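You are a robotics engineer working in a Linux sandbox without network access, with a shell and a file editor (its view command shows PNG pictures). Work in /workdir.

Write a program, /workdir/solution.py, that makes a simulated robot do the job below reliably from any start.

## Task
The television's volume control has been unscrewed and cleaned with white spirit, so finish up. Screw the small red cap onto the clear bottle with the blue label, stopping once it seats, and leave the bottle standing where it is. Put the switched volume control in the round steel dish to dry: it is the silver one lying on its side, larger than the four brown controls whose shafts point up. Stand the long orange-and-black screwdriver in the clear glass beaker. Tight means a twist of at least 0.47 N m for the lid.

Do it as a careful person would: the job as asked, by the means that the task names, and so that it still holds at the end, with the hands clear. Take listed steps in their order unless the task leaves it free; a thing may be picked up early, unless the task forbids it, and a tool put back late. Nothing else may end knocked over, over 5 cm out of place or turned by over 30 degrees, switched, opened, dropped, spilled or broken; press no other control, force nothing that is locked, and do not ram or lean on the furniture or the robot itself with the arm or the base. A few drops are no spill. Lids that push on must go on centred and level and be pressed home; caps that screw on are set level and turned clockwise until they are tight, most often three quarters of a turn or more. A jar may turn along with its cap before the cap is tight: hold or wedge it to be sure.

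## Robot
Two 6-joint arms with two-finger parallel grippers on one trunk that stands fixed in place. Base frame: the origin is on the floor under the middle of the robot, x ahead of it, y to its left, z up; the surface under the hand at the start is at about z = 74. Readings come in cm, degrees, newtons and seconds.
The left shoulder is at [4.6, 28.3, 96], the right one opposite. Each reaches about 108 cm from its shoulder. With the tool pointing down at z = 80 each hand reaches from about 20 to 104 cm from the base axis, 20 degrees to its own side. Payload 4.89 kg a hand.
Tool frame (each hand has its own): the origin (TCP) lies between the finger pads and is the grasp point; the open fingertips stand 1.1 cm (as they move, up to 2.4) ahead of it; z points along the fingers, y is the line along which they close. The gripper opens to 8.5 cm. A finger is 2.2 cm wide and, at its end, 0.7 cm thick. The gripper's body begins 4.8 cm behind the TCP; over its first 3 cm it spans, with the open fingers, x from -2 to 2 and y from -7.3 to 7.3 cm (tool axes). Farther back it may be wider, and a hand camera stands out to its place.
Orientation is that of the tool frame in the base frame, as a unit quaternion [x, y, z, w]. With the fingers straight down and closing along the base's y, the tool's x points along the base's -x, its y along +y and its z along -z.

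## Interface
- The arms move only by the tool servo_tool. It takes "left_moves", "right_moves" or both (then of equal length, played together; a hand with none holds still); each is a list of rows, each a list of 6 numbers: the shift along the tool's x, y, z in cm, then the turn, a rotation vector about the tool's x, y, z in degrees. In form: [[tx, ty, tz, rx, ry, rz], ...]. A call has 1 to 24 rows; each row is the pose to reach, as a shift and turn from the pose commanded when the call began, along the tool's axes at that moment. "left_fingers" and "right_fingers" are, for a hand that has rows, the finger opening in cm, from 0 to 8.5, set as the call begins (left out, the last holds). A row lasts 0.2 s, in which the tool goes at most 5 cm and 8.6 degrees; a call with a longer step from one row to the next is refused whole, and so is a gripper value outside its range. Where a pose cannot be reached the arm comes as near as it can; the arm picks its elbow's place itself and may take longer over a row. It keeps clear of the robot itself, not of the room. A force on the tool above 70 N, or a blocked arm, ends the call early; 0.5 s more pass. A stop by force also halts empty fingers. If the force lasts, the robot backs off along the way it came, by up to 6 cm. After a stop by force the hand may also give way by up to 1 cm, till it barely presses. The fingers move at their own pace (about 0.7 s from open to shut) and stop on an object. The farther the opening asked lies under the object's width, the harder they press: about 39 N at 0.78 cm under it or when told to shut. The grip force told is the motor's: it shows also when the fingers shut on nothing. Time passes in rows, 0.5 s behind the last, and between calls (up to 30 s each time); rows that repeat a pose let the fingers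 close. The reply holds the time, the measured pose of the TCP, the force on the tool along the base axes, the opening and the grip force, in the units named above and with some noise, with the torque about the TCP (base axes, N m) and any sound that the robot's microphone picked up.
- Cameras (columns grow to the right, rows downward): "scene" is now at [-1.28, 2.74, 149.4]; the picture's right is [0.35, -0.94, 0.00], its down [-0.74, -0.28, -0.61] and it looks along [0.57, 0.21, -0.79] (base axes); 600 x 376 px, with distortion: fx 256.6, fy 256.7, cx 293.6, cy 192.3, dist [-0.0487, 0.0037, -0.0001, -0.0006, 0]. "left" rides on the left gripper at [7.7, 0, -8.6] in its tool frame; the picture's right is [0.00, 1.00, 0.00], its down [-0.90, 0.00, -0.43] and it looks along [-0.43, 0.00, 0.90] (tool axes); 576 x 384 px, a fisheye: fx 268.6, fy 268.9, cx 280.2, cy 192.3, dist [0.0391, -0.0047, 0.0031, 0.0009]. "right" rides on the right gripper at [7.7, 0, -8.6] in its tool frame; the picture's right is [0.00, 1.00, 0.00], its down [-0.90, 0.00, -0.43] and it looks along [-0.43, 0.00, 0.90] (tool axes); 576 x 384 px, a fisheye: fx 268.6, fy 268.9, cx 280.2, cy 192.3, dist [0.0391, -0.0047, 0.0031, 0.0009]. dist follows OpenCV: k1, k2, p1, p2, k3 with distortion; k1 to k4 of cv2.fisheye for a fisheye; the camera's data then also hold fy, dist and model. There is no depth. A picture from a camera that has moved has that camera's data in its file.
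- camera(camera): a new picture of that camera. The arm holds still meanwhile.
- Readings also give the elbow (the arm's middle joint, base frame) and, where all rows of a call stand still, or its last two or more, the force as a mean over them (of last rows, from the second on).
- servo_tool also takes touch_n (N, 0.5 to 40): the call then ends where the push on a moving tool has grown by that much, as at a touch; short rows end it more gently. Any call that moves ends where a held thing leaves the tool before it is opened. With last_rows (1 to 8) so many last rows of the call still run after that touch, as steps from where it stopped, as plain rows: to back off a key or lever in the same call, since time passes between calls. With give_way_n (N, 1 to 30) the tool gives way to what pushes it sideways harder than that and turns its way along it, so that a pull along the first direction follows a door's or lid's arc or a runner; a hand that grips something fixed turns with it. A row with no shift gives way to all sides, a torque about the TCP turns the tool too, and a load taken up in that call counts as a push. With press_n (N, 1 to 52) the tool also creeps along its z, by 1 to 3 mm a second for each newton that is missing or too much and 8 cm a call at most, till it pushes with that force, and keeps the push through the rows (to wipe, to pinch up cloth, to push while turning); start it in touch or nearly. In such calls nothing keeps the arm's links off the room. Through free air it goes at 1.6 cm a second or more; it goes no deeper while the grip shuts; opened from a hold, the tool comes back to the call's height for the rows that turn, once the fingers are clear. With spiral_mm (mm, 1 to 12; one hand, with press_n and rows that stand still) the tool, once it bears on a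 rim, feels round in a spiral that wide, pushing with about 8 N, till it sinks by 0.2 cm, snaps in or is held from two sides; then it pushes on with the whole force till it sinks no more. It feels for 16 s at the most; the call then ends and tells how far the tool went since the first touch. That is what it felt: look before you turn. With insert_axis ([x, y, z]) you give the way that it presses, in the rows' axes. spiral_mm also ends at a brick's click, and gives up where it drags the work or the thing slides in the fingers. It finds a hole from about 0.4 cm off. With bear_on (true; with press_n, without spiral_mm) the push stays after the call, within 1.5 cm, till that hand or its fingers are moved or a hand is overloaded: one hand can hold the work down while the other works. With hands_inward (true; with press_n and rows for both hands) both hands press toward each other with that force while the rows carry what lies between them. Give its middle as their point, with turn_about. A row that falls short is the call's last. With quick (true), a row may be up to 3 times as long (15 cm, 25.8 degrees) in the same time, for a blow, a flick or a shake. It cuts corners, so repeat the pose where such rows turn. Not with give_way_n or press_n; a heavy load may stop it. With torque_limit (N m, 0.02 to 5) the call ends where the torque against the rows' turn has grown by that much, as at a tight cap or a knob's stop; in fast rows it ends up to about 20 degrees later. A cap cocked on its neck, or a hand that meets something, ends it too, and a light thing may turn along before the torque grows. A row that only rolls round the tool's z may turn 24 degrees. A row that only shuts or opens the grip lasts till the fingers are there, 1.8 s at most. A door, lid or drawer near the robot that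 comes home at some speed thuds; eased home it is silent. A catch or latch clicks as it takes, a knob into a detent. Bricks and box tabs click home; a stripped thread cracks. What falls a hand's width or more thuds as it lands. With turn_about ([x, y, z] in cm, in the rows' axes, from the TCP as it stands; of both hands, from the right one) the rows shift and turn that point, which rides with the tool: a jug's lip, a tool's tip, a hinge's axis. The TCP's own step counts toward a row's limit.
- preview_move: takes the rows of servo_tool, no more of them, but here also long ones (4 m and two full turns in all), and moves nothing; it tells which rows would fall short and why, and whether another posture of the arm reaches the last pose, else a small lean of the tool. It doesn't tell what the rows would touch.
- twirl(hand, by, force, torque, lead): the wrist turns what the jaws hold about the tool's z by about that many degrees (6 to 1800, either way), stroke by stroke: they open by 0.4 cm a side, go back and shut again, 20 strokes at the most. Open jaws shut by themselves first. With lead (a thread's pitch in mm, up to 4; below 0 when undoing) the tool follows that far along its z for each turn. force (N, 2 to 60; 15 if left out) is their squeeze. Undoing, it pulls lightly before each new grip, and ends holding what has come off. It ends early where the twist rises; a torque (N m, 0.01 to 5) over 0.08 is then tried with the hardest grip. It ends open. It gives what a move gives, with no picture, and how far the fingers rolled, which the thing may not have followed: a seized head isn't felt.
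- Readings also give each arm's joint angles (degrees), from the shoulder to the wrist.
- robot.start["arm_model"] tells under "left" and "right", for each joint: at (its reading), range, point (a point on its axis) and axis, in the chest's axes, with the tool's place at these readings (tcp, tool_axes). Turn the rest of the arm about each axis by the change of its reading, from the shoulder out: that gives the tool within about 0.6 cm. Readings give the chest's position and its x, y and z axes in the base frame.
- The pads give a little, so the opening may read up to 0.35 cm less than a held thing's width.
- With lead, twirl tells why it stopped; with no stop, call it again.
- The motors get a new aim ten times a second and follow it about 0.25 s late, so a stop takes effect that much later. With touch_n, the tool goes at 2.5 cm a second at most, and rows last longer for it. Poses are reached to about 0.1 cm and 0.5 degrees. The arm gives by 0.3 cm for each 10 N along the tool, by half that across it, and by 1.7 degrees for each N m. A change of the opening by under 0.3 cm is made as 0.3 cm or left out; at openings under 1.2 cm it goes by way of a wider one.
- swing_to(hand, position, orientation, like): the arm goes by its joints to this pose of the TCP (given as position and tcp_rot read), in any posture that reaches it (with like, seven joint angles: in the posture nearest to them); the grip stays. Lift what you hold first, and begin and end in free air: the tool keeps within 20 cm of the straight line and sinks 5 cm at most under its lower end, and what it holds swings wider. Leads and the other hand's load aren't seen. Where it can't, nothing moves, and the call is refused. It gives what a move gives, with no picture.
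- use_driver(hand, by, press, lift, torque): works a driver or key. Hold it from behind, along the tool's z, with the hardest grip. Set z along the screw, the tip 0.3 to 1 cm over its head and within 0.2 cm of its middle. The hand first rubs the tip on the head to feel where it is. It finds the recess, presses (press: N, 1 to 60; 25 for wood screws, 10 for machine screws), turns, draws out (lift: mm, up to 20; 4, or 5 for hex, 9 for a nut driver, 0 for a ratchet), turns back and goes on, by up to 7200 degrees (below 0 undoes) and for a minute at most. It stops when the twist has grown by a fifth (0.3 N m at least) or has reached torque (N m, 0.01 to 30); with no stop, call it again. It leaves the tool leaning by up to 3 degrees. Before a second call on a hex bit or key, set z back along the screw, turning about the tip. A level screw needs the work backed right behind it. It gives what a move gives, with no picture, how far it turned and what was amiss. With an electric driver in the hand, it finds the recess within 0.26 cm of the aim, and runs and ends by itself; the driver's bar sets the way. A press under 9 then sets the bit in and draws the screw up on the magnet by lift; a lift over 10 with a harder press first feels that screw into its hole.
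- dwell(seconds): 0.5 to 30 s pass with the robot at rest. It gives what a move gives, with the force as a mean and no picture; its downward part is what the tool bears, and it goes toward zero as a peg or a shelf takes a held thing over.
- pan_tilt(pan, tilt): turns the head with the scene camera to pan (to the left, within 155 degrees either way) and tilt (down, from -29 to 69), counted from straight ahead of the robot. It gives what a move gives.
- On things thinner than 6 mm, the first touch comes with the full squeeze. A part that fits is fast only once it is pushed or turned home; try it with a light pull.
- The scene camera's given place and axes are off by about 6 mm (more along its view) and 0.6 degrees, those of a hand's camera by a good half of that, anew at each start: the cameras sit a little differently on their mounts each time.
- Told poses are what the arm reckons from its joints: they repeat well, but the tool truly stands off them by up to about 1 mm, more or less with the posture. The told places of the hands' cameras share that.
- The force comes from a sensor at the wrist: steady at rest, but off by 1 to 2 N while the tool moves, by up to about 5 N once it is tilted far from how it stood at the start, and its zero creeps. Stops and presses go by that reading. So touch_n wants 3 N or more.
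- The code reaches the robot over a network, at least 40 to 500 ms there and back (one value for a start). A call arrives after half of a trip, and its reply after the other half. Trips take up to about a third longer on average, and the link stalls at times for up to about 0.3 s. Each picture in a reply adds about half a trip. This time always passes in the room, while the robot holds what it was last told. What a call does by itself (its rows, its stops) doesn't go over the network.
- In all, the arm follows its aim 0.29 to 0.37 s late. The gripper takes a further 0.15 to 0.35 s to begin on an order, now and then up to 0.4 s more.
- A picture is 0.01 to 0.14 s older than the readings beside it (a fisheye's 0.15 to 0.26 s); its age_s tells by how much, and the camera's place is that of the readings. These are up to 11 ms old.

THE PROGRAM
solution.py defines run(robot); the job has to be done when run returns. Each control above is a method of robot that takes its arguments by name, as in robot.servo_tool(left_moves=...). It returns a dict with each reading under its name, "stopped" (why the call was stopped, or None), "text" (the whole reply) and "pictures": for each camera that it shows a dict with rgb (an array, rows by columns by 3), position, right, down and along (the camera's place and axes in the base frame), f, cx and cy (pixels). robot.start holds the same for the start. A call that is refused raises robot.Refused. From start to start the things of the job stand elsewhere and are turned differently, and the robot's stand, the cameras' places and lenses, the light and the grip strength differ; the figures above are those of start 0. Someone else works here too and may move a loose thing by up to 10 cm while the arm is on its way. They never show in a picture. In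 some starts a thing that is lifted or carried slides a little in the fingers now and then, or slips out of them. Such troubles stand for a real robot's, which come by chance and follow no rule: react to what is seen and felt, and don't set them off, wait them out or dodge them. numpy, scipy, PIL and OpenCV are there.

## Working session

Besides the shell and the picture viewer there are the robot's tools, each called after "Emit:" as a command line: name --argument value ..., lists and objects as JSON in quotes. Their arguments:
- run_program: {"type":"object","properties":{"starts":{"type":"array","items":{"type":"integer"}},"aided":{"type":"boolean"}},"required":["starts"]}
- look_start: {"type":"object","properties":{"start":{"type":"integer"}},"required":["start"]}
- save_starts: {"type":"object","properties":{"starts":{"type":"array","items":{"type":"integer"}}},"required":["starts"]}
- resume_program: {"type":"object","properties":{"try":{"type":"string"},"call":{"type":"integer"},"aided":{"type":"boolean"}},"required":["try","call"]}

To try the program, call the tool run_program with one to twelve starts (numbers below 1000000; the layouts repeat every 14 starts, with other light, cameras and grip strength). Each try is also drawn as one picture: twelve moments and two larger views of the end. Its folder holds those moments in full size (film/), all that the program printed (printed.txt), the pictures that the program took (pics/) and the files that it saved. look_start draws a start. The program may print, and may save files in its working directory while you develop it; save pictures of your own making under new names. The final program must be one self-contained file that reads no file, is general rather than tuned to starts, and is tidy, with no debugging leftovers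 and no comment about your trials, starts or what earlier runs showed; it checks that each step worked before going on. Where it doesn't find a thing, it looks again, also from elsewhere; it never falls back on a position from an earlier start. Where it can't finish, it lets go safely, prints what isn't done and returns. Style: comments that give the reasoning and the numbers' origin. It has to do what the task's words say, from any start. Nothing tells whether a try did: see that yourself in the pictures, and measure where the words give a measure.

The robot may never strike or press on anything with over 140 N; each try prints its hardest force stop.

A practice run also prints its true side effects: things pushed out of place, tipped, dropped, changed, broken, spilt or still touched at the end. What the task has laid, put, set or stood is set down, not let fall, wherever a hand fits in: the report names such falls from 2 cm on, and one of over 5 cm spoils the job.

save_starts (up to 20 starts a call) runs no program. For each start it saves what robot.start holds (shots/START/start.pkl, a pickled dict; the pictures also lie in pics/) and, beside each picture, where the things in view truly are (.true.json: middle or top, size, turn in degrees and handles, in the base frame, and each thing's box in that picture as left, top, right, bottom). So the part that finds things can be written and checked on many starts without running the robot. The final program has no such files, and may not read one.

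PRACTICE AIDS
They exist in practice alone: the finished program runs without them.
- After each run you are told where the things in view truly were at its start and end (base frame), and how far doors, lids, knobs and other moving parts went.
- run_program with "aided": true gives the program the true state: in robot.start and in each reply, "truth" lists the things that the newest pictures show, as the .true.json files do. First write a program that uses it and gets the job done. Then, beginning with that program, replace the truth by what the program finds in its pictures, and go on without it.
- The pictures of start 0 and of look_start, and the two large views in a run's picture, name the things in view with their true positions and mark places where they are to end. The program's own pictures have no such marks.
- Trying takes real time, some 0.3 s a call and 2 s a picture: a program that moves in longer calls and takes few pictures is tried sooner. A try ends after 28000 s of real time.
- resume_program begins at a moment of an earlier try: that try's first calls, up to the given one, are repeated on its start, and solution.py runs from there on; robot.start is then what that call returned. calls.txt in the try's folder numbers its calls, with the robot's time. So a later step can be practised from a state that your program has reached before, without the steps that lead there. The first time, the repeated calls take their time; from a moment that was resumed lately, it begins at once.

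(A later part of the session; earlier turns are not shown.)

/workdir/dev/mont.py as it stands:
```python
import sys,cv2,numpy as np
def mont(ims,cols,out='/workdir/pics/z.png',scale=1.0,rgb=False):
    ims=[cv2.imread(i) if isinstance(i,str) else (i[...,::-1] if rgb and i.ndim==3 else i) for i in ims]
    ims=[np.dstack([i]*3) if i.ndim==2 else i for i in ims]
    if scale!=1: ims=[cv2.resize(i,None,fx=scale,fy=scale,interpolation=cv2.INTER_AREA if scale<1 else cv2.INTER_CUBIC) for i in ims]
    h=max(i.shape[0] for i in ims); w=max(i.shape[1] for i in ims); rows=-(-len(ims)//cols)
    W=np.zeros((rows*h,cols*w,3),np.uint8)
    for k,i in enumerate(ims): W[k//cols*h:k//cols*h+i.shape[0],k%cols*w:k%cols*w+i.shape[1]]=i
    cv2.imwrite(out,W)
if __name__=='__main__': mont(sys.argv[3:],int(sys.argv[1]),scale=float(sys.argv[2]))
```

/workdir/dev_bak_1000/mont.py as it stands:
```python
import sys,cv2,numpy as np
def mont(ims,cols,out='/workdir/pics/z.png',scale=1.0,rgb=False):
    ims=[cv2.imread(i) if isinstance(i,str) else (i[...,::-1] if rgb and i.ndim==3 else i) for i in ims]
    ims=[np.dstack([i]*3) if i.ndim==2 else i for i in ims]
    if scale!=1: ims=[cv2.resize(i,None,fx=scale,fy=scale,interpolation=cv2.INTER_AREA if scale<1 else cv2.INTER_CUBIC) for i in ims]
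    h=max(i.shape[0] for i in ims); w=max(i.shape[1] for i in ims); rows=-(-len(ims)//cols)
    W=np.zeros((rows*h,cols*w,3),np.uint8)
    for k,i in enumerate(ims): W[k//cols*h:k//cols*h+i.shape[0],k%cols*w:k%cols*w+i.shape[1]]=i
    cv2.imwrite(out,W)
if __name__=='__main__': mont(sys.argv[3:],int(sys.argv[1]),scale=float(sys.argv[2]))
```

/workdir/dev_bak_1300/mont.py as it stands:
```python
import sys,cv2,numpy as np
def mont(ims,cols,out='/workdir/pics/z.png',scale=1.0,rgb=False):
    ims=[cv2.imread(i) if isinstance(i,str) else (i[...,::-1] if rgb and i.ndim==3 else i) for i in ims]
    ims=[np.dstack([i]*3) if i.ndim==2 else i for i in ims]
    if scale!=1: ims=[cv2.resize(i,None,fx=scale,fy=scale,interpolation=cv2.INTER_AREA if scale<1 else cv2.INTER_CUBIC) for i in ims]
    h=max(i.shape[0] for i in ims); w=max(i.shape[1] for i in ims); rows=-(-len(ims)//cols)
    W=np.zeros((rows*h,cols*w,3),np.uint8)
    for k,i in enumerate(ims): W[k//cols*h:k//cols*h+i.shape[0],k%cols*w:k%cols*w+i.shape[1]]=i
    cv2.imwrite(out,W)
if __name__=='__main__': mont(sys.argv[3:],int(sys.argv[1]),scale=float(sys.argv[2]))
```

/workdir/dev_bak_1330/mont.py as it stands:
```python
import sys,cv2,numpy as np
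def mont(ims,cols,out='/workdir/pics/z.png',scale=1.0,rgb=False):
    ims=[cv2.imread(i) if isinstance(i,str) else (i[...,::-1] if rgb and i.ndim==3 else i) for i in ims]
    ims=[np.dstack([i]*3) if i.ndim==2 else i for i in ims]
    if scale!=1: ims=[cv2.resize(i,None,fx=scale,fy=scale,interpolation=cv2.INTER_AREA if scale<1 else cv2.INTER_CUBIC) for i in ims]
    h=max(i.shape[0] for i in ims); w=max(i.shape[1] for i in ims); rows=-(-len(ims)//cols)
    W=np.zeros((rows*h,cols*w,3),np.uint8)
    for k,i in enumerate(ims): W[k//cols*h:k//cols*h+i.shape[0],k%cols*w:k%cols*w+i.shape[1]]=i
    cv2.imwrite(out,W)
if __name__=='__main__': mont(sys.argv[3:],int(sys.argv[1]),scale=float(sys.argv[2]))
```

Emit:
run_program --starts '[109,110,111,112,113,114,115,116,117,118,119,120]' --aided false

```text
start 109: the program ran to its end; ended at 369 s after 206 calls; force stops 0; side effects: none; picture: runs/037_start109/film.png
truly, at the start (base frame, cm): white spirit bottle middle [89.4, -9.1, 86.1], turned 90.0 degrees; switched volume control middle [86.3, 5.1, 75.2], turned -16.0 degrees; steel parts dish middle [70.3, 20.1, 76.1], turned 17.0 degrees; cross screwdriver middle [68.4, -34.1, 75.5], turned -177.0 degrees; lab beaker middle [66.4, -7.5, 78.7], turned -145.0 degrees
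truly, at the end (base frame, cm): white spirit bottle middle [89.4, -9.1, 86.1], turned 90.0 degrees; switched volume control middle [70.5, 20.1, 76.6], turned -15.0 degrees; steel parts dish middle [70.3, 20.1, 76.1], turned 17.0 degrees; cross screwdriver middle [67.7, -7.0, 83.6], turned -157.0 degrees; lab beaker middle [66.4, -7.5, 78.7], turned -145.0 degrees
truly, parts that move: volume shaft turns from 0 (shut) to 300 (open) degrees: 0 at the start, 0 to 0 on the way, -0 at the end; meter range dial turns from 0 (shut) to 180 (open) degrees: 0 at the start, 0 to 0 on the way, 0 at the end; temperature dial turns from 0 (shut) to 270 (open) degrees: 0 at the start, 0 to 0 on the way, 0 at the end; black tuning shaft turns from 0 (shut) to 270 (open) degrees: -0 at the start, -0 to -0 on the way, -0 at the end; nylon tuning sleeve turns from 0 (shut) to 300 (open) degrees: -0 at the start, -0 to -0 on the way, -0 at the end; 50K control shaft turns from 0 (shut) to 280 (open) degrees: 0 at the start, 0 to 0 on the way, 0 at the end; 250K control shaft turns from 0 (shut) to 280 (open) degrees: 0 at the start, 0 to 0 on the way, 0 at the end; 1M control shaft turns from 0 (shut) to 280 (open) degrees: 0 at the start, 0 to 0 on the way, 0 at the end
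Trouble: there is no room to grip the cap.

start 110: the program ran to its end; ended at 338 s after 189 calls; force stops 0; side effects: none; picture: runs/037_start110/film.png
truly, at the start (base frame, cm): white spirit bottle middle [91.4, -8.4, 86.1], turned -58.0 degrees; switched volume control middle [84.7, 4.5, 75.2], turned -27.0 degrees; steel parts dish middle [59.1, 37.2, 76.1], turned -90.0 degrees; cross screwdriver middle [72.8, -3.4, 75.5], turned 0.0 degrees; lab beaker middle [56.9, -20.0, 78.7], turned -141.0 degrees
truly, at the end (base frame, cm): white spirit bottle middle [91.4, -8.6, 86.1], turned -60.0 degrees; switched volume control middle [59.3, 36.9, 76.6], turned -28.0 degrees; steel parts dish middle [59.1, 37.2, 76.1], turned -90.0 degrees; cross screwdriver middle [58.8, -19.7, 83.9], turned -170.0 degrees; lab beaker middle [56.9, -20.0, 78.7], turned -141.0 degrees; volume shaft middle [62.1, 36.0, 76.6], turned to 0.0 degrees (shut 0.0, open 300.0)
truly, parts that move: soldering station switch turns from 0 (shut) to 24 (open) degrees: -0 at the start, -0 to -0 on the way, -0 at the end; volume shaft turns from 0 (shut) to 300 (open) degrees: 0 at the start, 0 to 0 on the way, 0 at the end; meter range dial turns from 0 (shut) to 180 (open) degrees: 0 at the start, 0 to 0 on the way, 0 at the end; temperature dial turns from 0 (shut) to 270 (open) degrees: 0 at the start, 0 to 0 on the way, 0 at the end; black tuning shaft turns from 0 (shut) to 270 (open) degrees: -0 at the start, -0 to -0 on the way, -0 at the end; nylon tuning sleeve turns from 0 (shut) to 300 (open) degrees: -0 at the start, -0 to -0 on the way, -0 at the end; 1M control shaft turns from 0 (shut) to 280 (open) degrees: 0 at the start, 0 to 0 on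 the way, 0 at the end; 50K control shaft turns from 0 (shut) to 280 (open) degrees: 0 at the start, 0 to 0 on the way, 0 at the end

start 111: the program ran to its end; ended at 366 s after 187 calls; force stops 0; side effects: none; picture: runs/037_start111/film.png
truly, at the start (base frame, cm): white spirit bottle middle [88.5, -5.3, 86.1], turned -49.0 degrees; switched volume control middle [85.6, 8.1, 75.2], turned -126.0 degrees; steel parts dish middle [64.5, 20.4, 76.1], turned -31.0 degrees; cross screwdriver middle [60.4, -12.2, 75.5], turned 38.0 degrees; lab beaker middle [76.0, -4.0, 78.7], turned -8.0 degrees
truly, at the end (base frame, cm): white spirit bottle middle [88.5, -5.3, 86.1], turned -50.0 degrees; switched volume control middle [64.3, 20.4, 76.6], turned -126.0 degrees; steel parts dish middle [64.5, 20.4, 76.1], turned -31.0 degrees; cross screwdriver middle [77.6, -3.9, 83.7], turned 178.0 degrees; lab beaker middle [76.0, -4.0, 78.7], turned -8.0 degrees; volume shaft middle [63.1, 17.7, 76.6], turned to 0.0 degrees (shut 0.0, open 300.0)
truly, parts that move: meter range dial turns from 0 (shut) to 180 (open) degrees: 0 at the start, 0 to 0 on the way, 0 at the end; temperature dial turns from 0 (shut) to 270 (open) degrees: 0 at the start, 0 to 0 on the way, 0 at the end; volume shaft turns from 0 (shut) to 300 (open) degrees: 0 at the start, 0 to 0 on the way, 0 at the end; black tuning shaft turns from 0 (shut) to 270 (open) degrees: -0 at the start, -0 to -0 on the way, -0 at the end; nylon tuning sleeve turns from 0 (shut) to 300 (open) degrees: -0 at the start, -0 to -0 on the way, -0 at the end; 1M control shaft turns from 0 (shut) to 280 (open) degrees: 0 at the start, 0 to 0 on the way, 0 at the end; 50K control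 shaft turns from 0 (shut) to 280 (open) degrees: 0 at the start, 0 to 0 on the way, 0 at the end; 250K control shaft turns from 0 (shut) to 280 (open) degrees: 0 at the start, 0 to 0 on the way, 0 at the end

start 112: the program ran to its end; ended at 494 s after 273 calls; force stops 0; side effects: none; picture: runs/037_start112/film.png
truly, at the start (base frame, cm): white spirit bottle middle [87.2, -12.2, 86.1], turned 24.0 degrees; switched volume control middle [79.4, 8.9, 75.2], turned -129.0 degrees; steel parts dish middle [62.7, 25.1, 76.1], turned -175.0 degrees; cross screwdriver middle [57.9, -10.6, 75.5], turned 96.0 degrees; lab beaker middle [73.8, -13.6, 78.7], turned 88.0 degrees
truly, at the end (base frame, cm): white spirit bottle middle [87.2, -12.2, 86.1], turned 25.0 degrees; switched volume control middle [62.6, 25.2, 76.6], turned -112.0 degrees; steel parts dish middle [62.7, 25.1, 76.1], turned -175.0 degrees; cross screwdriver middle [75.7, -13.6, 83.9], turned -166.0 degrees; lab beaker middle [73.8, -13.6, 78.7], turned 88.0 degrees
truly, parts that move: soldering station switch turns from 0 (shut) to 24 (open) degrees: -0 at the start, -0 to -0 on the way, -0 at the end; volume shaft turns from 0 (shut) to 300 (open) degrees: 0 at the start, 0 to 0 on the way, 0 at the end; meter range dial turns from 0 (shut) to 180 (open) degrees: 0 at the start, 0 to 0 on the way, 0 at the end; temperature dial turns from 0 (shut) to 270 (open) degrees: 0 at the start, 0 to 0 on the way, 0 at the end; black tuning shaft turns from 0 (shut) to 270 (open) degrees: -0 at the start, -0 to -0 on the way, -0 at the end; nylon tuning sleeve turns from 0 (shut) to 300 (open) degrees: -0 at the start, -0 to -0 on the way, -0 at the end; 1M control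 shaft turns from 0 (shut) to 280 (open) degrees: 0 at the start, 0 to 0 on the way, 0 at the end; 50K control shaft turns from 0 (shut) to 280 (open) degrees: 0 at the start, 0 to 0 on the way, 0 at the end
Trouble: the screwdriver slipped out of the fingers.
Trouble: the screwdriver slipped out of the fingers.

start 113: the program ran to its end; ended at 429 s after 203 calls; force stops 0; side effects: none; picture: runs/037_start113/film.png
truly, at the start (base frame, cm): white spirit bottle middle [87.5, -5.9, 86.1], turned -145.0 degrees; switched volume control middle [97.3, 4.5, 75.2], turned -58.0 degrees; steel parts dish middle [55.8, 28.7, 76.1], turned -167.0 degrees; cross screwdriver middle [62.4, -7.6, 75.5], turned -73.0 degrees; lab beaker middle [69.0, -36.8, 78.7], turned 94.0 degrees; lid middle [70.0, 10.0, 75.1], turned -90.0 degrees
truly, at the end (base frame, cm): white spirit bottle middle [87.6, -6.0, 86.1], turned -147.0 degrees; switched volume control middle [56.1, 28.7, 76.6], turned -58.0 degrees; steel parts dish middle [55.8, 28.7, 76.1], turned -167.0 degrees; cross screwdriver middle [70.5, -36.8, 83.7], turned 168.0 degrees; lab beaker middle [69.0, -36.8, 78.7], turned 94.0 degrees; volume shaft middle [58.1, 26.5, 76.6], turned to 0.0 degrees (shut 0.0, open 300.0)
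truly, parts that move: soldering station switch turns from 0 (shut) to 24 (open) degrees: -0 at the start, -0 to -0 on the way, -0 at the end; meter range dial turns from 0 (shut) to 180 (open) degrees: 0 at the start, 0 to 0 on the way, 0 at the end; temperature dial turns from 0 (shut) to 270 (open) degrees: 0 at the start, 0 to 0 on the way, 0 at the end; nylon tuning sleeve turns from 0 (shut) to 300 (open) degrees: -0 at the start, -0 to -0 on the way, -0 at the end; volume shaft turns from 0 (shut) to 300 (open) degrees: 0 at the start, 0 to 0 on the way, 0 at the end; 1M control shaft turns from 0 (shut) to 280 (open) degrees: 0 at the start, 0 to 0 on the way, 0 at the end; 50K control shaft turns from 0 (shut) to 280 (open) degrees: 0 at the start, 0 to 0 on the way, 0 at the end; 250K control shaft turns from 0 (shut) to 280 (open) degrees: 0 at the start, 0 to 0 on the way, 0 at the end

start 114: the program ran to its end; ended at 405 s after 184 calls; force stops 0; side effects: none; picture: runs/037_start114/film.png
truly, at the start (base frame, cm): white spirit bottle middle [88.9, -3.3, 86.1], turned -51.0 degrees; switched volume control middle [103.2, 8.8, 75.2], turned 82.0 degrees; steel parts dish middle [56.1, 38.5, 76.1], turned -86.0 degrees; cross screwdriver middle [57.0, 7.2, 75.5], turned 153.0 degrees; lab beaker middle [73.1, 1.7, 78.7], turned -162.0 degrees
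truly, at the end (base frame, cm): white spirit bottle middle [89.0, -3.3, 86.1], turned -51.0 degrees; switched volume control middle [56.2, 39.7, 76.6], turned 82.0 degrees; steel parts dish middle [56.1, 38.5, 76.1], turned -86.0 degrees; cross screwdriver middle [79.8, 0.2, 83.7], turned 160.0 degrees; lab beaker middle [78.6, 0.8, 78.7], turned -164.0 degrees
truly, parts that move: soldering station switch turns from 0 (shut) to 24 (open) degrees: -0 at the start, -0 to -0 on the way, -0 at the end; meter range dial turns from 0 (shut) to 180 (open) degrees: 0 at the start, 0 to 0 on the way, 0 at the end; temperature dial turns from 0 (shut) to 270 (open) degrees: 0 at the start, 0 to 0 on the way, 0 at the end; nylon tuning sleeve turns from 0 (shut) to 300 (open) degrees: -0 at the start, -0 to -0 on the way, -0 at the end; channel shaft turns from 0 (shut) to 330 (open) degrees: 0 at the start, 0 to 0 on the way, 0 at the end; 500R control shaft turns from 0 (shut) to 280 (open) degrees: 0 at the start, 0 to 0 on the way, 0 at the end; 1M control shaft turns from 0 (shut) to 280 (open) degrees: 0 at the start, 0 to 0 on the way, 0 at the end; volume shaft turns from 0 (shut) to 300 (open) degrees: 0 at the start, 0 to 0 on the way, -0 at the end

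start 115: the program ran to its end; ended at 352 s after 177 calls; force stops 0; side effects: none; picture: runs/037_start115/film.png
truly, at the start (base frame, cm): white spirit bottle middle [80.7, -6.5, 86.1], turned 136.0 degrees; switched volume control middle [95.4, -5.0, 75.2], turned 0.0 degrees; steel parts dish middle [59.5, 16.6, 76.1], turned -127.0 degrees; cross screwdriver middle [53.9, -15.7, 75.5], turned 42.0 degrees; lab beaker middle [66.2, -38.8, 78.7], turned 158.0 degrees
truly, at the end (base frame, cm): white spirit bottle middle [80.8, -6.5, 86.1], turned 137.0 degrees; switched volume control middle [60.8, 17.1, 76.6], turned 14.0 degrees; steel parts dish middle [59.5, 16.6, 76.1], turned -127.0 degrees; cross screwdriver middle [67.5, -39.3, 83.6], turned 173.0 degrees; lab beaker middle [66.1, -38.8, 78.7], turned 158.0 degrees
truly, parts that move: soldering station switch turns from 0 (shut) to 24 (open) degrees: -0 at the start, -0 to -0 on the way, -0 at the end; meter range dial turns from 0 (shut) to 180 (open) degrees: 0 at the start, 0 to 0 on the way, 0 at the end; temperature dial turns from 0 (shut) to 270 (open) degrees: 0 at the start, 0 to 0 on the way, 0 at the end; nylon tuning sleeve turns from 0 (shut) to 300 (open) degrees: -0 at the start, -0 to -0 on the way, -0 at the end; black tuning shaft turns from 0 (shut) to 270 (open) degrees: -0 at the start, -0 to -0 on the way, -0 at the end; 1M control shaft turns from 0 (shut) to 280 (open) degrees: 0 at the start, 0 to 0 on the way, 0 at the end; 50K control shaft turns from 0 (shut) to 280 (open) degrees: 0 at the start, 0 to 0 on the way, 0 at the end; 500R control shaft turns from 0 (shut) to 280 (open) degrees: 0 at the start, 0 to 0 on the way, 0 at the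 end

start 116: the program ran to its end; ended at 326 s after 184 calls; force stops 0; side effects: none; picture: runs/037_start116/film.png
truly, at the start (base frame, cm): white spirit bottle middle [88.5, -15.8, 86.1], turned 179.0 degrees; switched volume control middle [98.4, 0.5, 75.2], turned -108.0 degrees; steel parts dish middle [59.6, 27.1, 76.1], turned 91.0 degrees; cross screwdriver middle [68.3, -18.2, 75.5], turned 177.0 degrees; lab beaker middle [63.9, -32.1, 78.7], turned -126.0 degrees
truly, at the end (base frame, cm): white spirit bottle middle [88.5, -15.8, 86.1], turned 180.0 degrees; switched volume control middle [59.6, 26.1, 76.6], turned -119.0 degrees; steel parts dish middle [59.6, 27.1, 76.1], turned 91.0 degrees; cross screwdriver middle [65.3, -32.3, 83.7], turned -176.0 degrees; lab beaker middle [63.9, -32.1, 78.7], turned -127.0 degrees
truly, parts that move: meter range dial turns from 0 (shut) to 180 (open) degrees: 0 at the start, 0 to 0 on the way, 0 at the end; temperature dial turns from 0 (shut) to 270 (open) degrees: 0 at the start, 0 to 0 on the way, 0 at the end; soldering station switch turns from 0 (shut) to 24 (open) degrees: -0 at the start, -0 to -0 on the way, -0 at the end; black tuning shaft turns from 0 (shut) to 270 (open) degrees: -0 at the start, -0 to -0 on the way, -0 at the end; nylon tuning sleeve turns from 0 (shut) to 300 (open) degrees: -0 at the start, -0 to -0 on the way, -0 at the end; 50K control shaft turns from 0 (shut) to 280 (open) degrees: 0 at the start, 0 to 0 on the way, 0 at the end; channel shaft turns from 0 (shut) to 330 (open) degrees: 0 at the start, 0 to 0 on the way, 0 at the end; 250K control shaft turns from 0 (shut) to 280 (open) degrees: 0 at the start, 0 to 0 on the way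, 0 at the end

start 117: the program ran to its end; ended at 372 s after 177 calls; force stops 0; side effects: none; picture: runs/037_start117/film.png
truly, at the start (base frame, cm): white spirit bottle middle [95.2, -1.9, 86.1], turned 151.0 degrees; switched volume control middle [84.8, -0.8, 75.2], turned 95.0 degrees; steel parts dish middle [58.6, 28.0, 76.1], turned -179.0 degrees; cross screwdriver middle [57.0, -14.8, 75.5], turned 47.0 degrees; lab beaker middle [72.0, -34.4, 78.7], turned 26.0 degrees
truly, at the end (base frame, cm): white spirit bottle middle [95.1, -2.0, 86.1], turned 149.0 degrees; switched volume control middle [58.8, 28.0, 76.6], turned 95.0 degrees; steel parts dish middle [58.6, 28.0, 76.1], turned -179.0 degrees; cross screwdriver middle [73.6, -34.3, 83.7], turned 177.0 degrees; lab beaker middle [72.0, -34.4, 78.7], turned 26.0 degrees
truly, parts that move: soldering station switch turns from 0 (shut) to 24 (open) degrees: -0 at the start, -0 to -0 on the way, -0 at the end; meter range dial turns from 0 (shut) to 180 (open) degrees: 0 at the start, 0 to 0 on the way, 0 at the end; temperature dial turns from 0 (shut) to 270 (open) degrees: 0 at the start, 0 to 0 on the way, 0 at the end; volume shaft turns from 0 (shut) to 300 (open) degrees: 0 at the start, 0 to 0 on the way, 0 at the end; black tuning shaft turns from 0 (shut) to 270 (open) degrees: -0 at the start, -0 to -0 on the way, -0 at the end; nylon tuning sleeve turns from 0 (shut) to 300 (open) degrees: -0 at the start, -0 to -0 on the way, -0 at the end; 50K control shaft turns from 0 (shut) to 280 (open) degrees: 0 at the start, 0 to 0 on the way, 0 at the end; channel shaft turns from 0 (shut) to 330 (open) degrees: 0 at the start, 0 to 0 on the way,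 0 at the end

start 118: the program ran to its end; ended at 366 s after 184 calls; force stops 0; side effects: none; picture: runs/037_start118/film.png
truly, at the start (base frame, cm): white spirit bottle middle [80.7, -7.1, 86.1], turned -72.0 degrees; switched volume control middle [92.2, 1.1, 75.2], turned 3.0 degrees; steel parts dish middle [57.4, 30.4, 76.1], turned 74.0 degrees; cross screwdriver middle [57.8, -29.4, 75.5], turned 120.0 degrees; lab beaker middle [53.6, -5.6, 78.7], turned 129.0 degrees
truly, at the end (base frame, cm): white spirit bottle middle [80.7, -7.1, 86.1], turned -71.0 degrees; switched volume control middle [57.5, 30.4, 76.6], turned 3.0 degrees; steel parts dish middle [57.4, 30.4, 76.1], turned 74.0 degrees; cross screwdriver middle [55.3, -5.0, 83.9], turned -155.0 degrees; lab beaker middle [53.6, -5.6, 78.7], turned 129.0 degrees; volume shaft middle [60.4, 31.2, 76.6], turned to -0.0 degrees (shut 0.0, open 300.0)
truly, parts that move: soldering station switch turns from 0 (shut) to 24 (open) degrees: -0 at the start, -0 to -0 on the way, -0 at the end; meter range dial turns from 0 (shut) to 180 (open) degrees: 0 at the start, 0 to 0 on the way, 0 at the end; temperature dial turns from 0 (shut) to 270 (open) degrees: 0 at the start, 0 to 0 on the way, 0 at the end; black tuning shaft turns from 0 (shut) to 270 (open) degrees: -0 at the start, -0 to -0 on the way, -0 at the end; nylon tuning sleeve turns from 0 (shut) to 300 (open) degrees: -0 at the start, -0 to -0 on the way, -0 at the end; volume shaft turns from 0 (shut) to 300 (open) degrees: 0 at the start, 0 to 0 on the way, -0 at the end; 1M control shaft turns from 0 (shut) to 280 (open) degrees: 0 at the start, 0 to 0 on the way, 0 at the end; 50K control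 shaft turns from 0 (shut) to 280 (open) degrees: 0 at the start, 0 to 0 on the way, 0 at the end

start 119: the program ran to its end; ended at 329 s after 183 calls; force stops 0; side effects: none; picture: runs/037_start119/film.png
truly, at the start (base frame, cm): white spirit bottle middle [84.9, -9.0, 86.1], turned -12.0 degrees; switched volume control middle [79.8, 5.6, 75.2], turned 35.0 degrees; steel parts dish middle [67.4, 31.4, 76.1], turned 103.0 degrees; cross screwdriver middle [54.7, -22.6, 75.5], turned -71.0 degrees; lab beaker middle [69.8, -11.8, 78.7], turned -162.0 degrees
truly, at the end (base frame, cm): white spirit bottle middle [84.9, -9.0, 86.1], turned -12.0 degrees; switched volume control middle [67.6, 31.4, 76.6], turned 35.0 degrees; steel parts dish middle [67.4, 31.4, 76.1], turned 103.0 degrees; cross screwdriver middle [71.2, -11.4, 83.6], turned -167.0 degrees; lab beaker middle [69.8, -11.8, 78.7], turned -162.0 degrees
truly, parts that move: soldering station switch turns from 0 (shut) to 24 (open) degrees: -0 at the start, -0 to -0 on the way, -0 at the end; meter range dial turns from 0 (shut) to 180 (open) degrees: 0 at the start, 0 to 0 on the way, 0 at the end; temperature dial turns from 0 (shut) to 270 (open) degrees: 0 at the start, 0 to 0 on the way, 0 at the end; volume shaft turns from 0 (shut) to 300 (open) degrees: 0 at the start, 0 to 0 on the way, -0 at the end; black tuning shaft turns from 0 (shut) to 270 (open) degrees: -0 at the start, -0 to -0 on the way, -0 at the end; nylon tuning sleeve turns from 0 (shut) to 300 (open) degrees: -0 at the start, -0 to -0 on the way, -0 at the end; 1M control shaft turns from 0 (shut) to 280 (open) degrees: 0 at the start, 0 to 0 on the way, 0 at the end; 50K control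 shaft turns from 0 (shut) to 280 (open) degrees: 0 at the start, 0 to 0 on the way, 0 at the end

start 120: the program ran to its end; ended at 414 s after 210 calls; force stops 0; side effects: none; picture: runs/037_start120/film.png
truly, at the start (base frame, cm): white spirit bottle middle [81.2, -9.7, 86.1], turned -161.0 degrees; switched volume control middle [93.8, 3.0, 75.2], turned 155.0 degrees; steel parts dish middle [59.6, 23.6, 76.1], turned 107.0 degrees; cross screwdriver middle [63.5, -33.6, 75.5], turned 67.0 degrees; lab beaker middle [47.4, -32.9, 78.7], turned 19.0 degrees
truly, at the end (base frame, cm): white spirit bottle middle [81.2, -9.9, 86.1], turned -161.0 degrees; switched volume control middle [59.7, 23.5, 76.6], turned 156.0 degrees; steel parts dish middle [59.6, 23.6, 76.1], turned 107.0 degrees; cross screwdriver middle [49.5, -33.6, 83.9], turned 155.0 degrees; lab beaker middle [47.4, -32.9, 78.7], turned 19.0 degrees; volume shaft middle [56.8, 24.1, 76.6], turned to -0.0 degrees (shut 0.0, open 300.0); lid middle [81.2, -9.9, 97.6], turned 30.0 degrees
truly, parts that move: soldering station switch turns from 0 (shut) to 24 (open) degrees: -0 at the start, -0 to -0 on the way, -0 at the end; meter range dial turns from 0 (shut) to 180 (open) degrees: 0 at the start, 0 to 0 on the way, 0 at the end; temperature dial turns from 0 (shut) to 270 (open) degrees: 0 at the start, 0 to 0 on the way, 0 at the end; nylon tuning sleeve turns from 0 (shut) to 300 (open) degrees: -0 at the start, -0 to -0 on the way, -0 at the end; black tuning shaft turns from 0 (shut) to 270 (open) degrees: -0 at the start, -0 to -0 on the way, -0 at the end; volume shaft turns from 0 (shut) to 300 (open) degrees: 0 at the start, 0 to 0 on the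 way, -0 at the end; 1M control shaft turns from 0 (shut) to 280 (open) degrees: 0 at the start, 0 to 0 on the way, 0 at the end; channel shaft turns from 0 (shut) to 330 (open) degrees: 0 at the start, 0 to 0 on the way, 0 at the end
```

```bash
cd /workdir/dev; cat ends.py; python ends.py 037; ls ../runs/037_start109 ../runs/037_start109/film; cat ../runs/037_start109/printed.txt
```

```text
import sys,glob,cv2
from mont import mont
ims=[]
for d in sorted(glob.glob(f'/workdir/runs/{sys.argv[1]}_*')):
    im=cv2.imread(sorted(glob.glob(d+'/film/*.png'))[-1]); h,w=im.shape[:2]
    im=im[int(.08*h):int(.68*h),int(.25*w):int(.92*w)].copy()
    cv2.putText(im,d.split('start')[1],(4,16),0,0.6,(0,255,255),2); ims.append(im)
mont(ims,3,scale=1.3); print(h,w)
400 640
../runs/037_start109:
calls.txt
film
film.png
pics
printed.txt
solution.py

../runs/037_start109/film:
00_0s.png
01_21s.png
02_56s.png
03_72s.png
04_90s.png
05_127s.png
06_148s.png
07_187s.png
08_218s.png
09_257s.png
10_318s.png
11_369s.png
Trouble: there is no room to grip the cap.
```

View /workdir/pics/z.png

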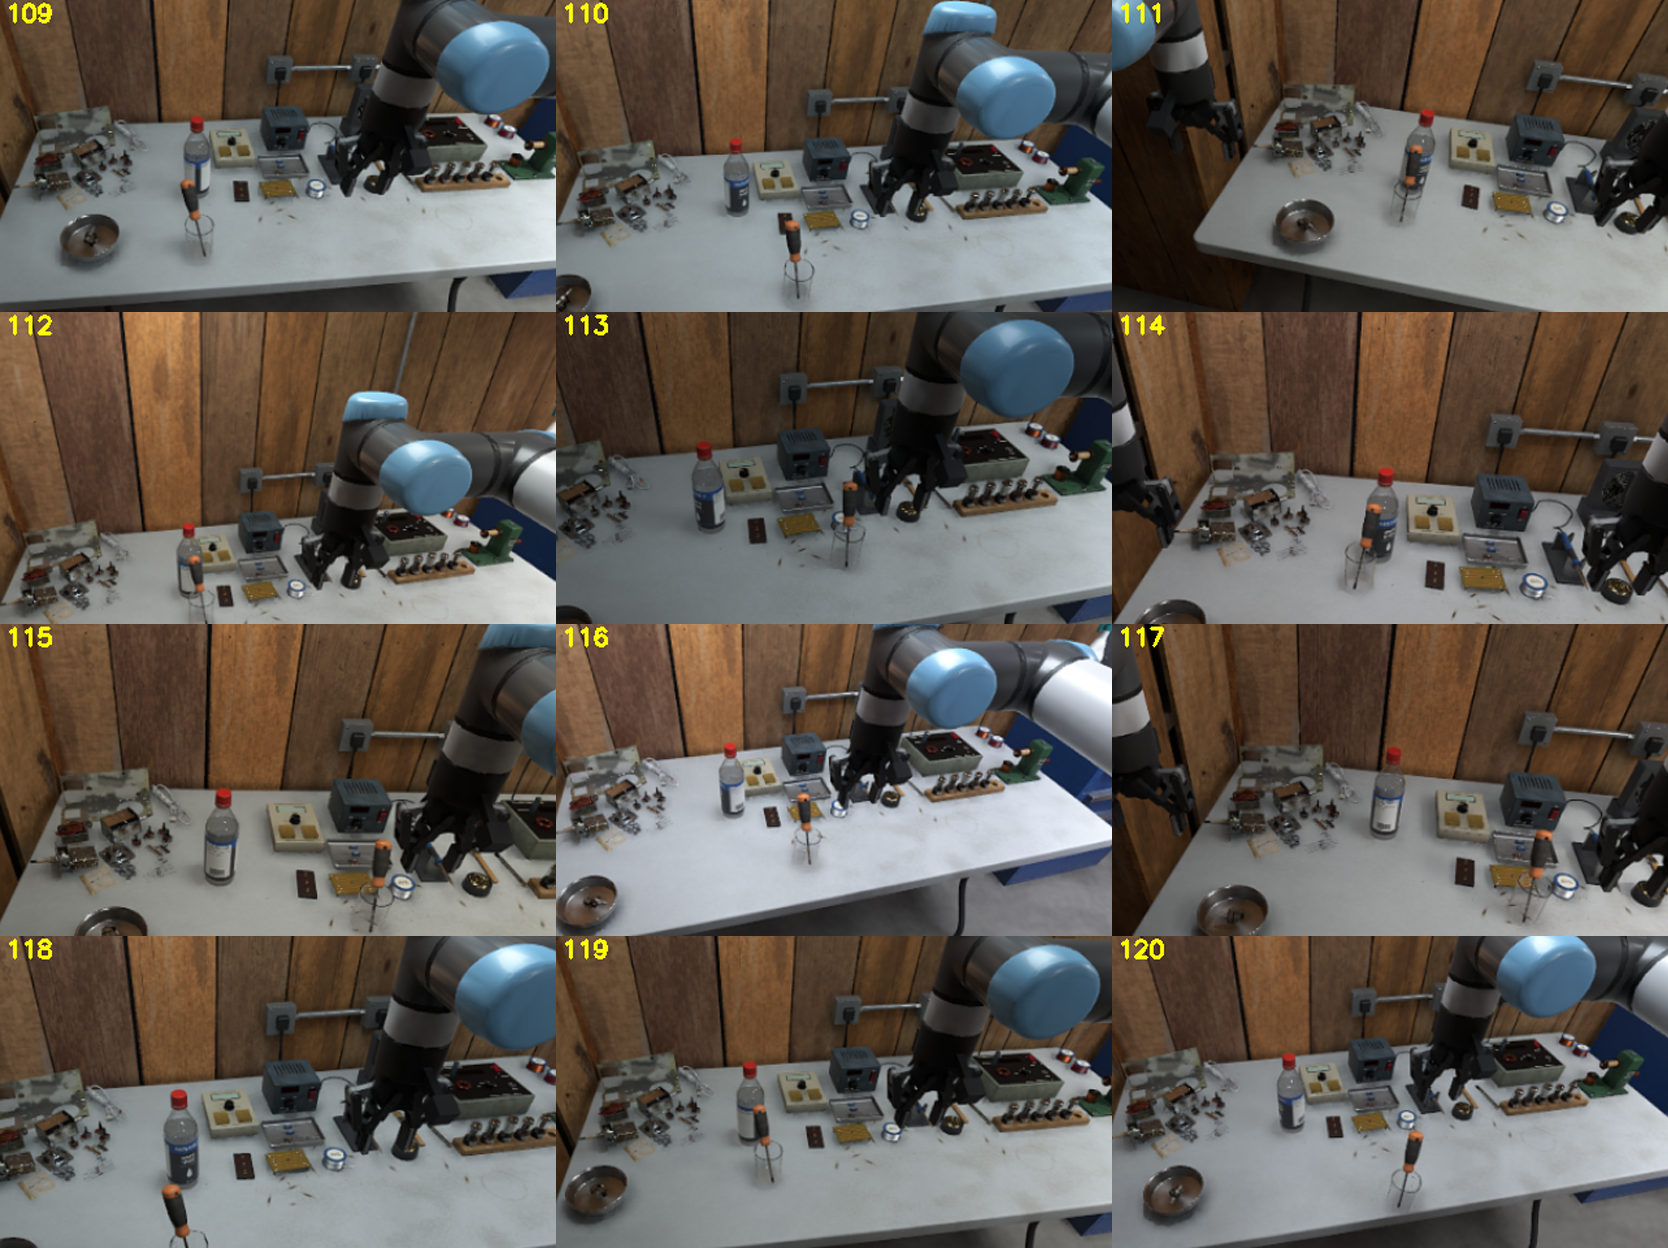

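```bash
cd /workdir/runs; head -60 037_start109/calls.txt | cut -c1-170; ls 037_start109/pics | head -60
```

```text
1 1.7 s servo_tool
2 3.5 s servo_tool
3 5.2 s servo_tool
4 6.3 s dwell
5 6.4 s camera
6 8.7 s servo_tool
7 9.7 s dwell
8 9.8 s camera
9 12.6 s servo_tool
10 13.7 s dwell
11 13.8 s camera
12 16.2 s servo_tool
13 17.3 s dwell
14 17.4 s camera
15 21.2 s servo_tool
16 23.3 s servo_tool
17 24.4 s dwell
18 24.5 s camera
19 26.6 s servo_tool
20 27.6 s dwell
21 27.7 s camera
22 30.3 s servo_tool
23 31.4 s dwell
24 31.5 s camera
25 33.7 s servo_tool
26 34.8 s dwell
27 34.9 s camera
28 49.6 s servo_tool
29 50.8 s dwell
30 50.9 s camera
31 55.9 s servo_tool
32 60.1 s servo_tool
33 61.2 s dwell
34 61.3 s camera
35 66.8 s servo_tool
36 69.0 s servo_tool
37 70.1 s dwell
38 70.2 s camera
39 72.4 s servo_tool
40 73.5 s dwell
41 73.6 s camera
42 76.4 s servo_tool
43 77.5 s dwell
44 77.6 s camera
45 80.0 s servo_tool
46 81.1 s dwell
47 81.2 s camera
48 84.4 s servo_tool
49 86.8 s servo_tool
50 87.9 s dwell
51 88.0 s camera
52 90.0 s servo_tool
53 91.1 s dwell
54 91.2 s camera
55 94.7 s servo_tool
56 95.8 s dwell
57 95.9 s camera
58 99.0 s servo_tool
59 100.1 s dwell
60 100.2 s camera
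000_left.json
000_left.png
000_right.json
000_right.png
000_scene.json
000_scene.png
006_right.json
006_right.png
009_right.json
009_right.png
013_right.json
013_right.png
016_right.json
016_right.png
021_left.json
021_left.png
025_left.json
025_left.png
028_left.json
028_left.png
032_left.json
032_left.png
036_left.json
036_left.png
042_right.json
042_right.png
047_right.json
047_right.png
051_right.json
051_right.png
055_right.json
055_right.png
058_right.json
058_right.png
063_left.json
063_left.png
067_left.json
067_left.png
071_left.json
071_left.png
074_left.json
074_left.png
079_right.json
079_right.png
089_right.json
089_right.png
093_right.json
093_right.png
098_right.json
098_right.png
101_right.json
101_right.png
199_left.json
199_left.png
207_left.json
207_left.png
213_left.json
213_left.png
218_right.json
218_right.png
```

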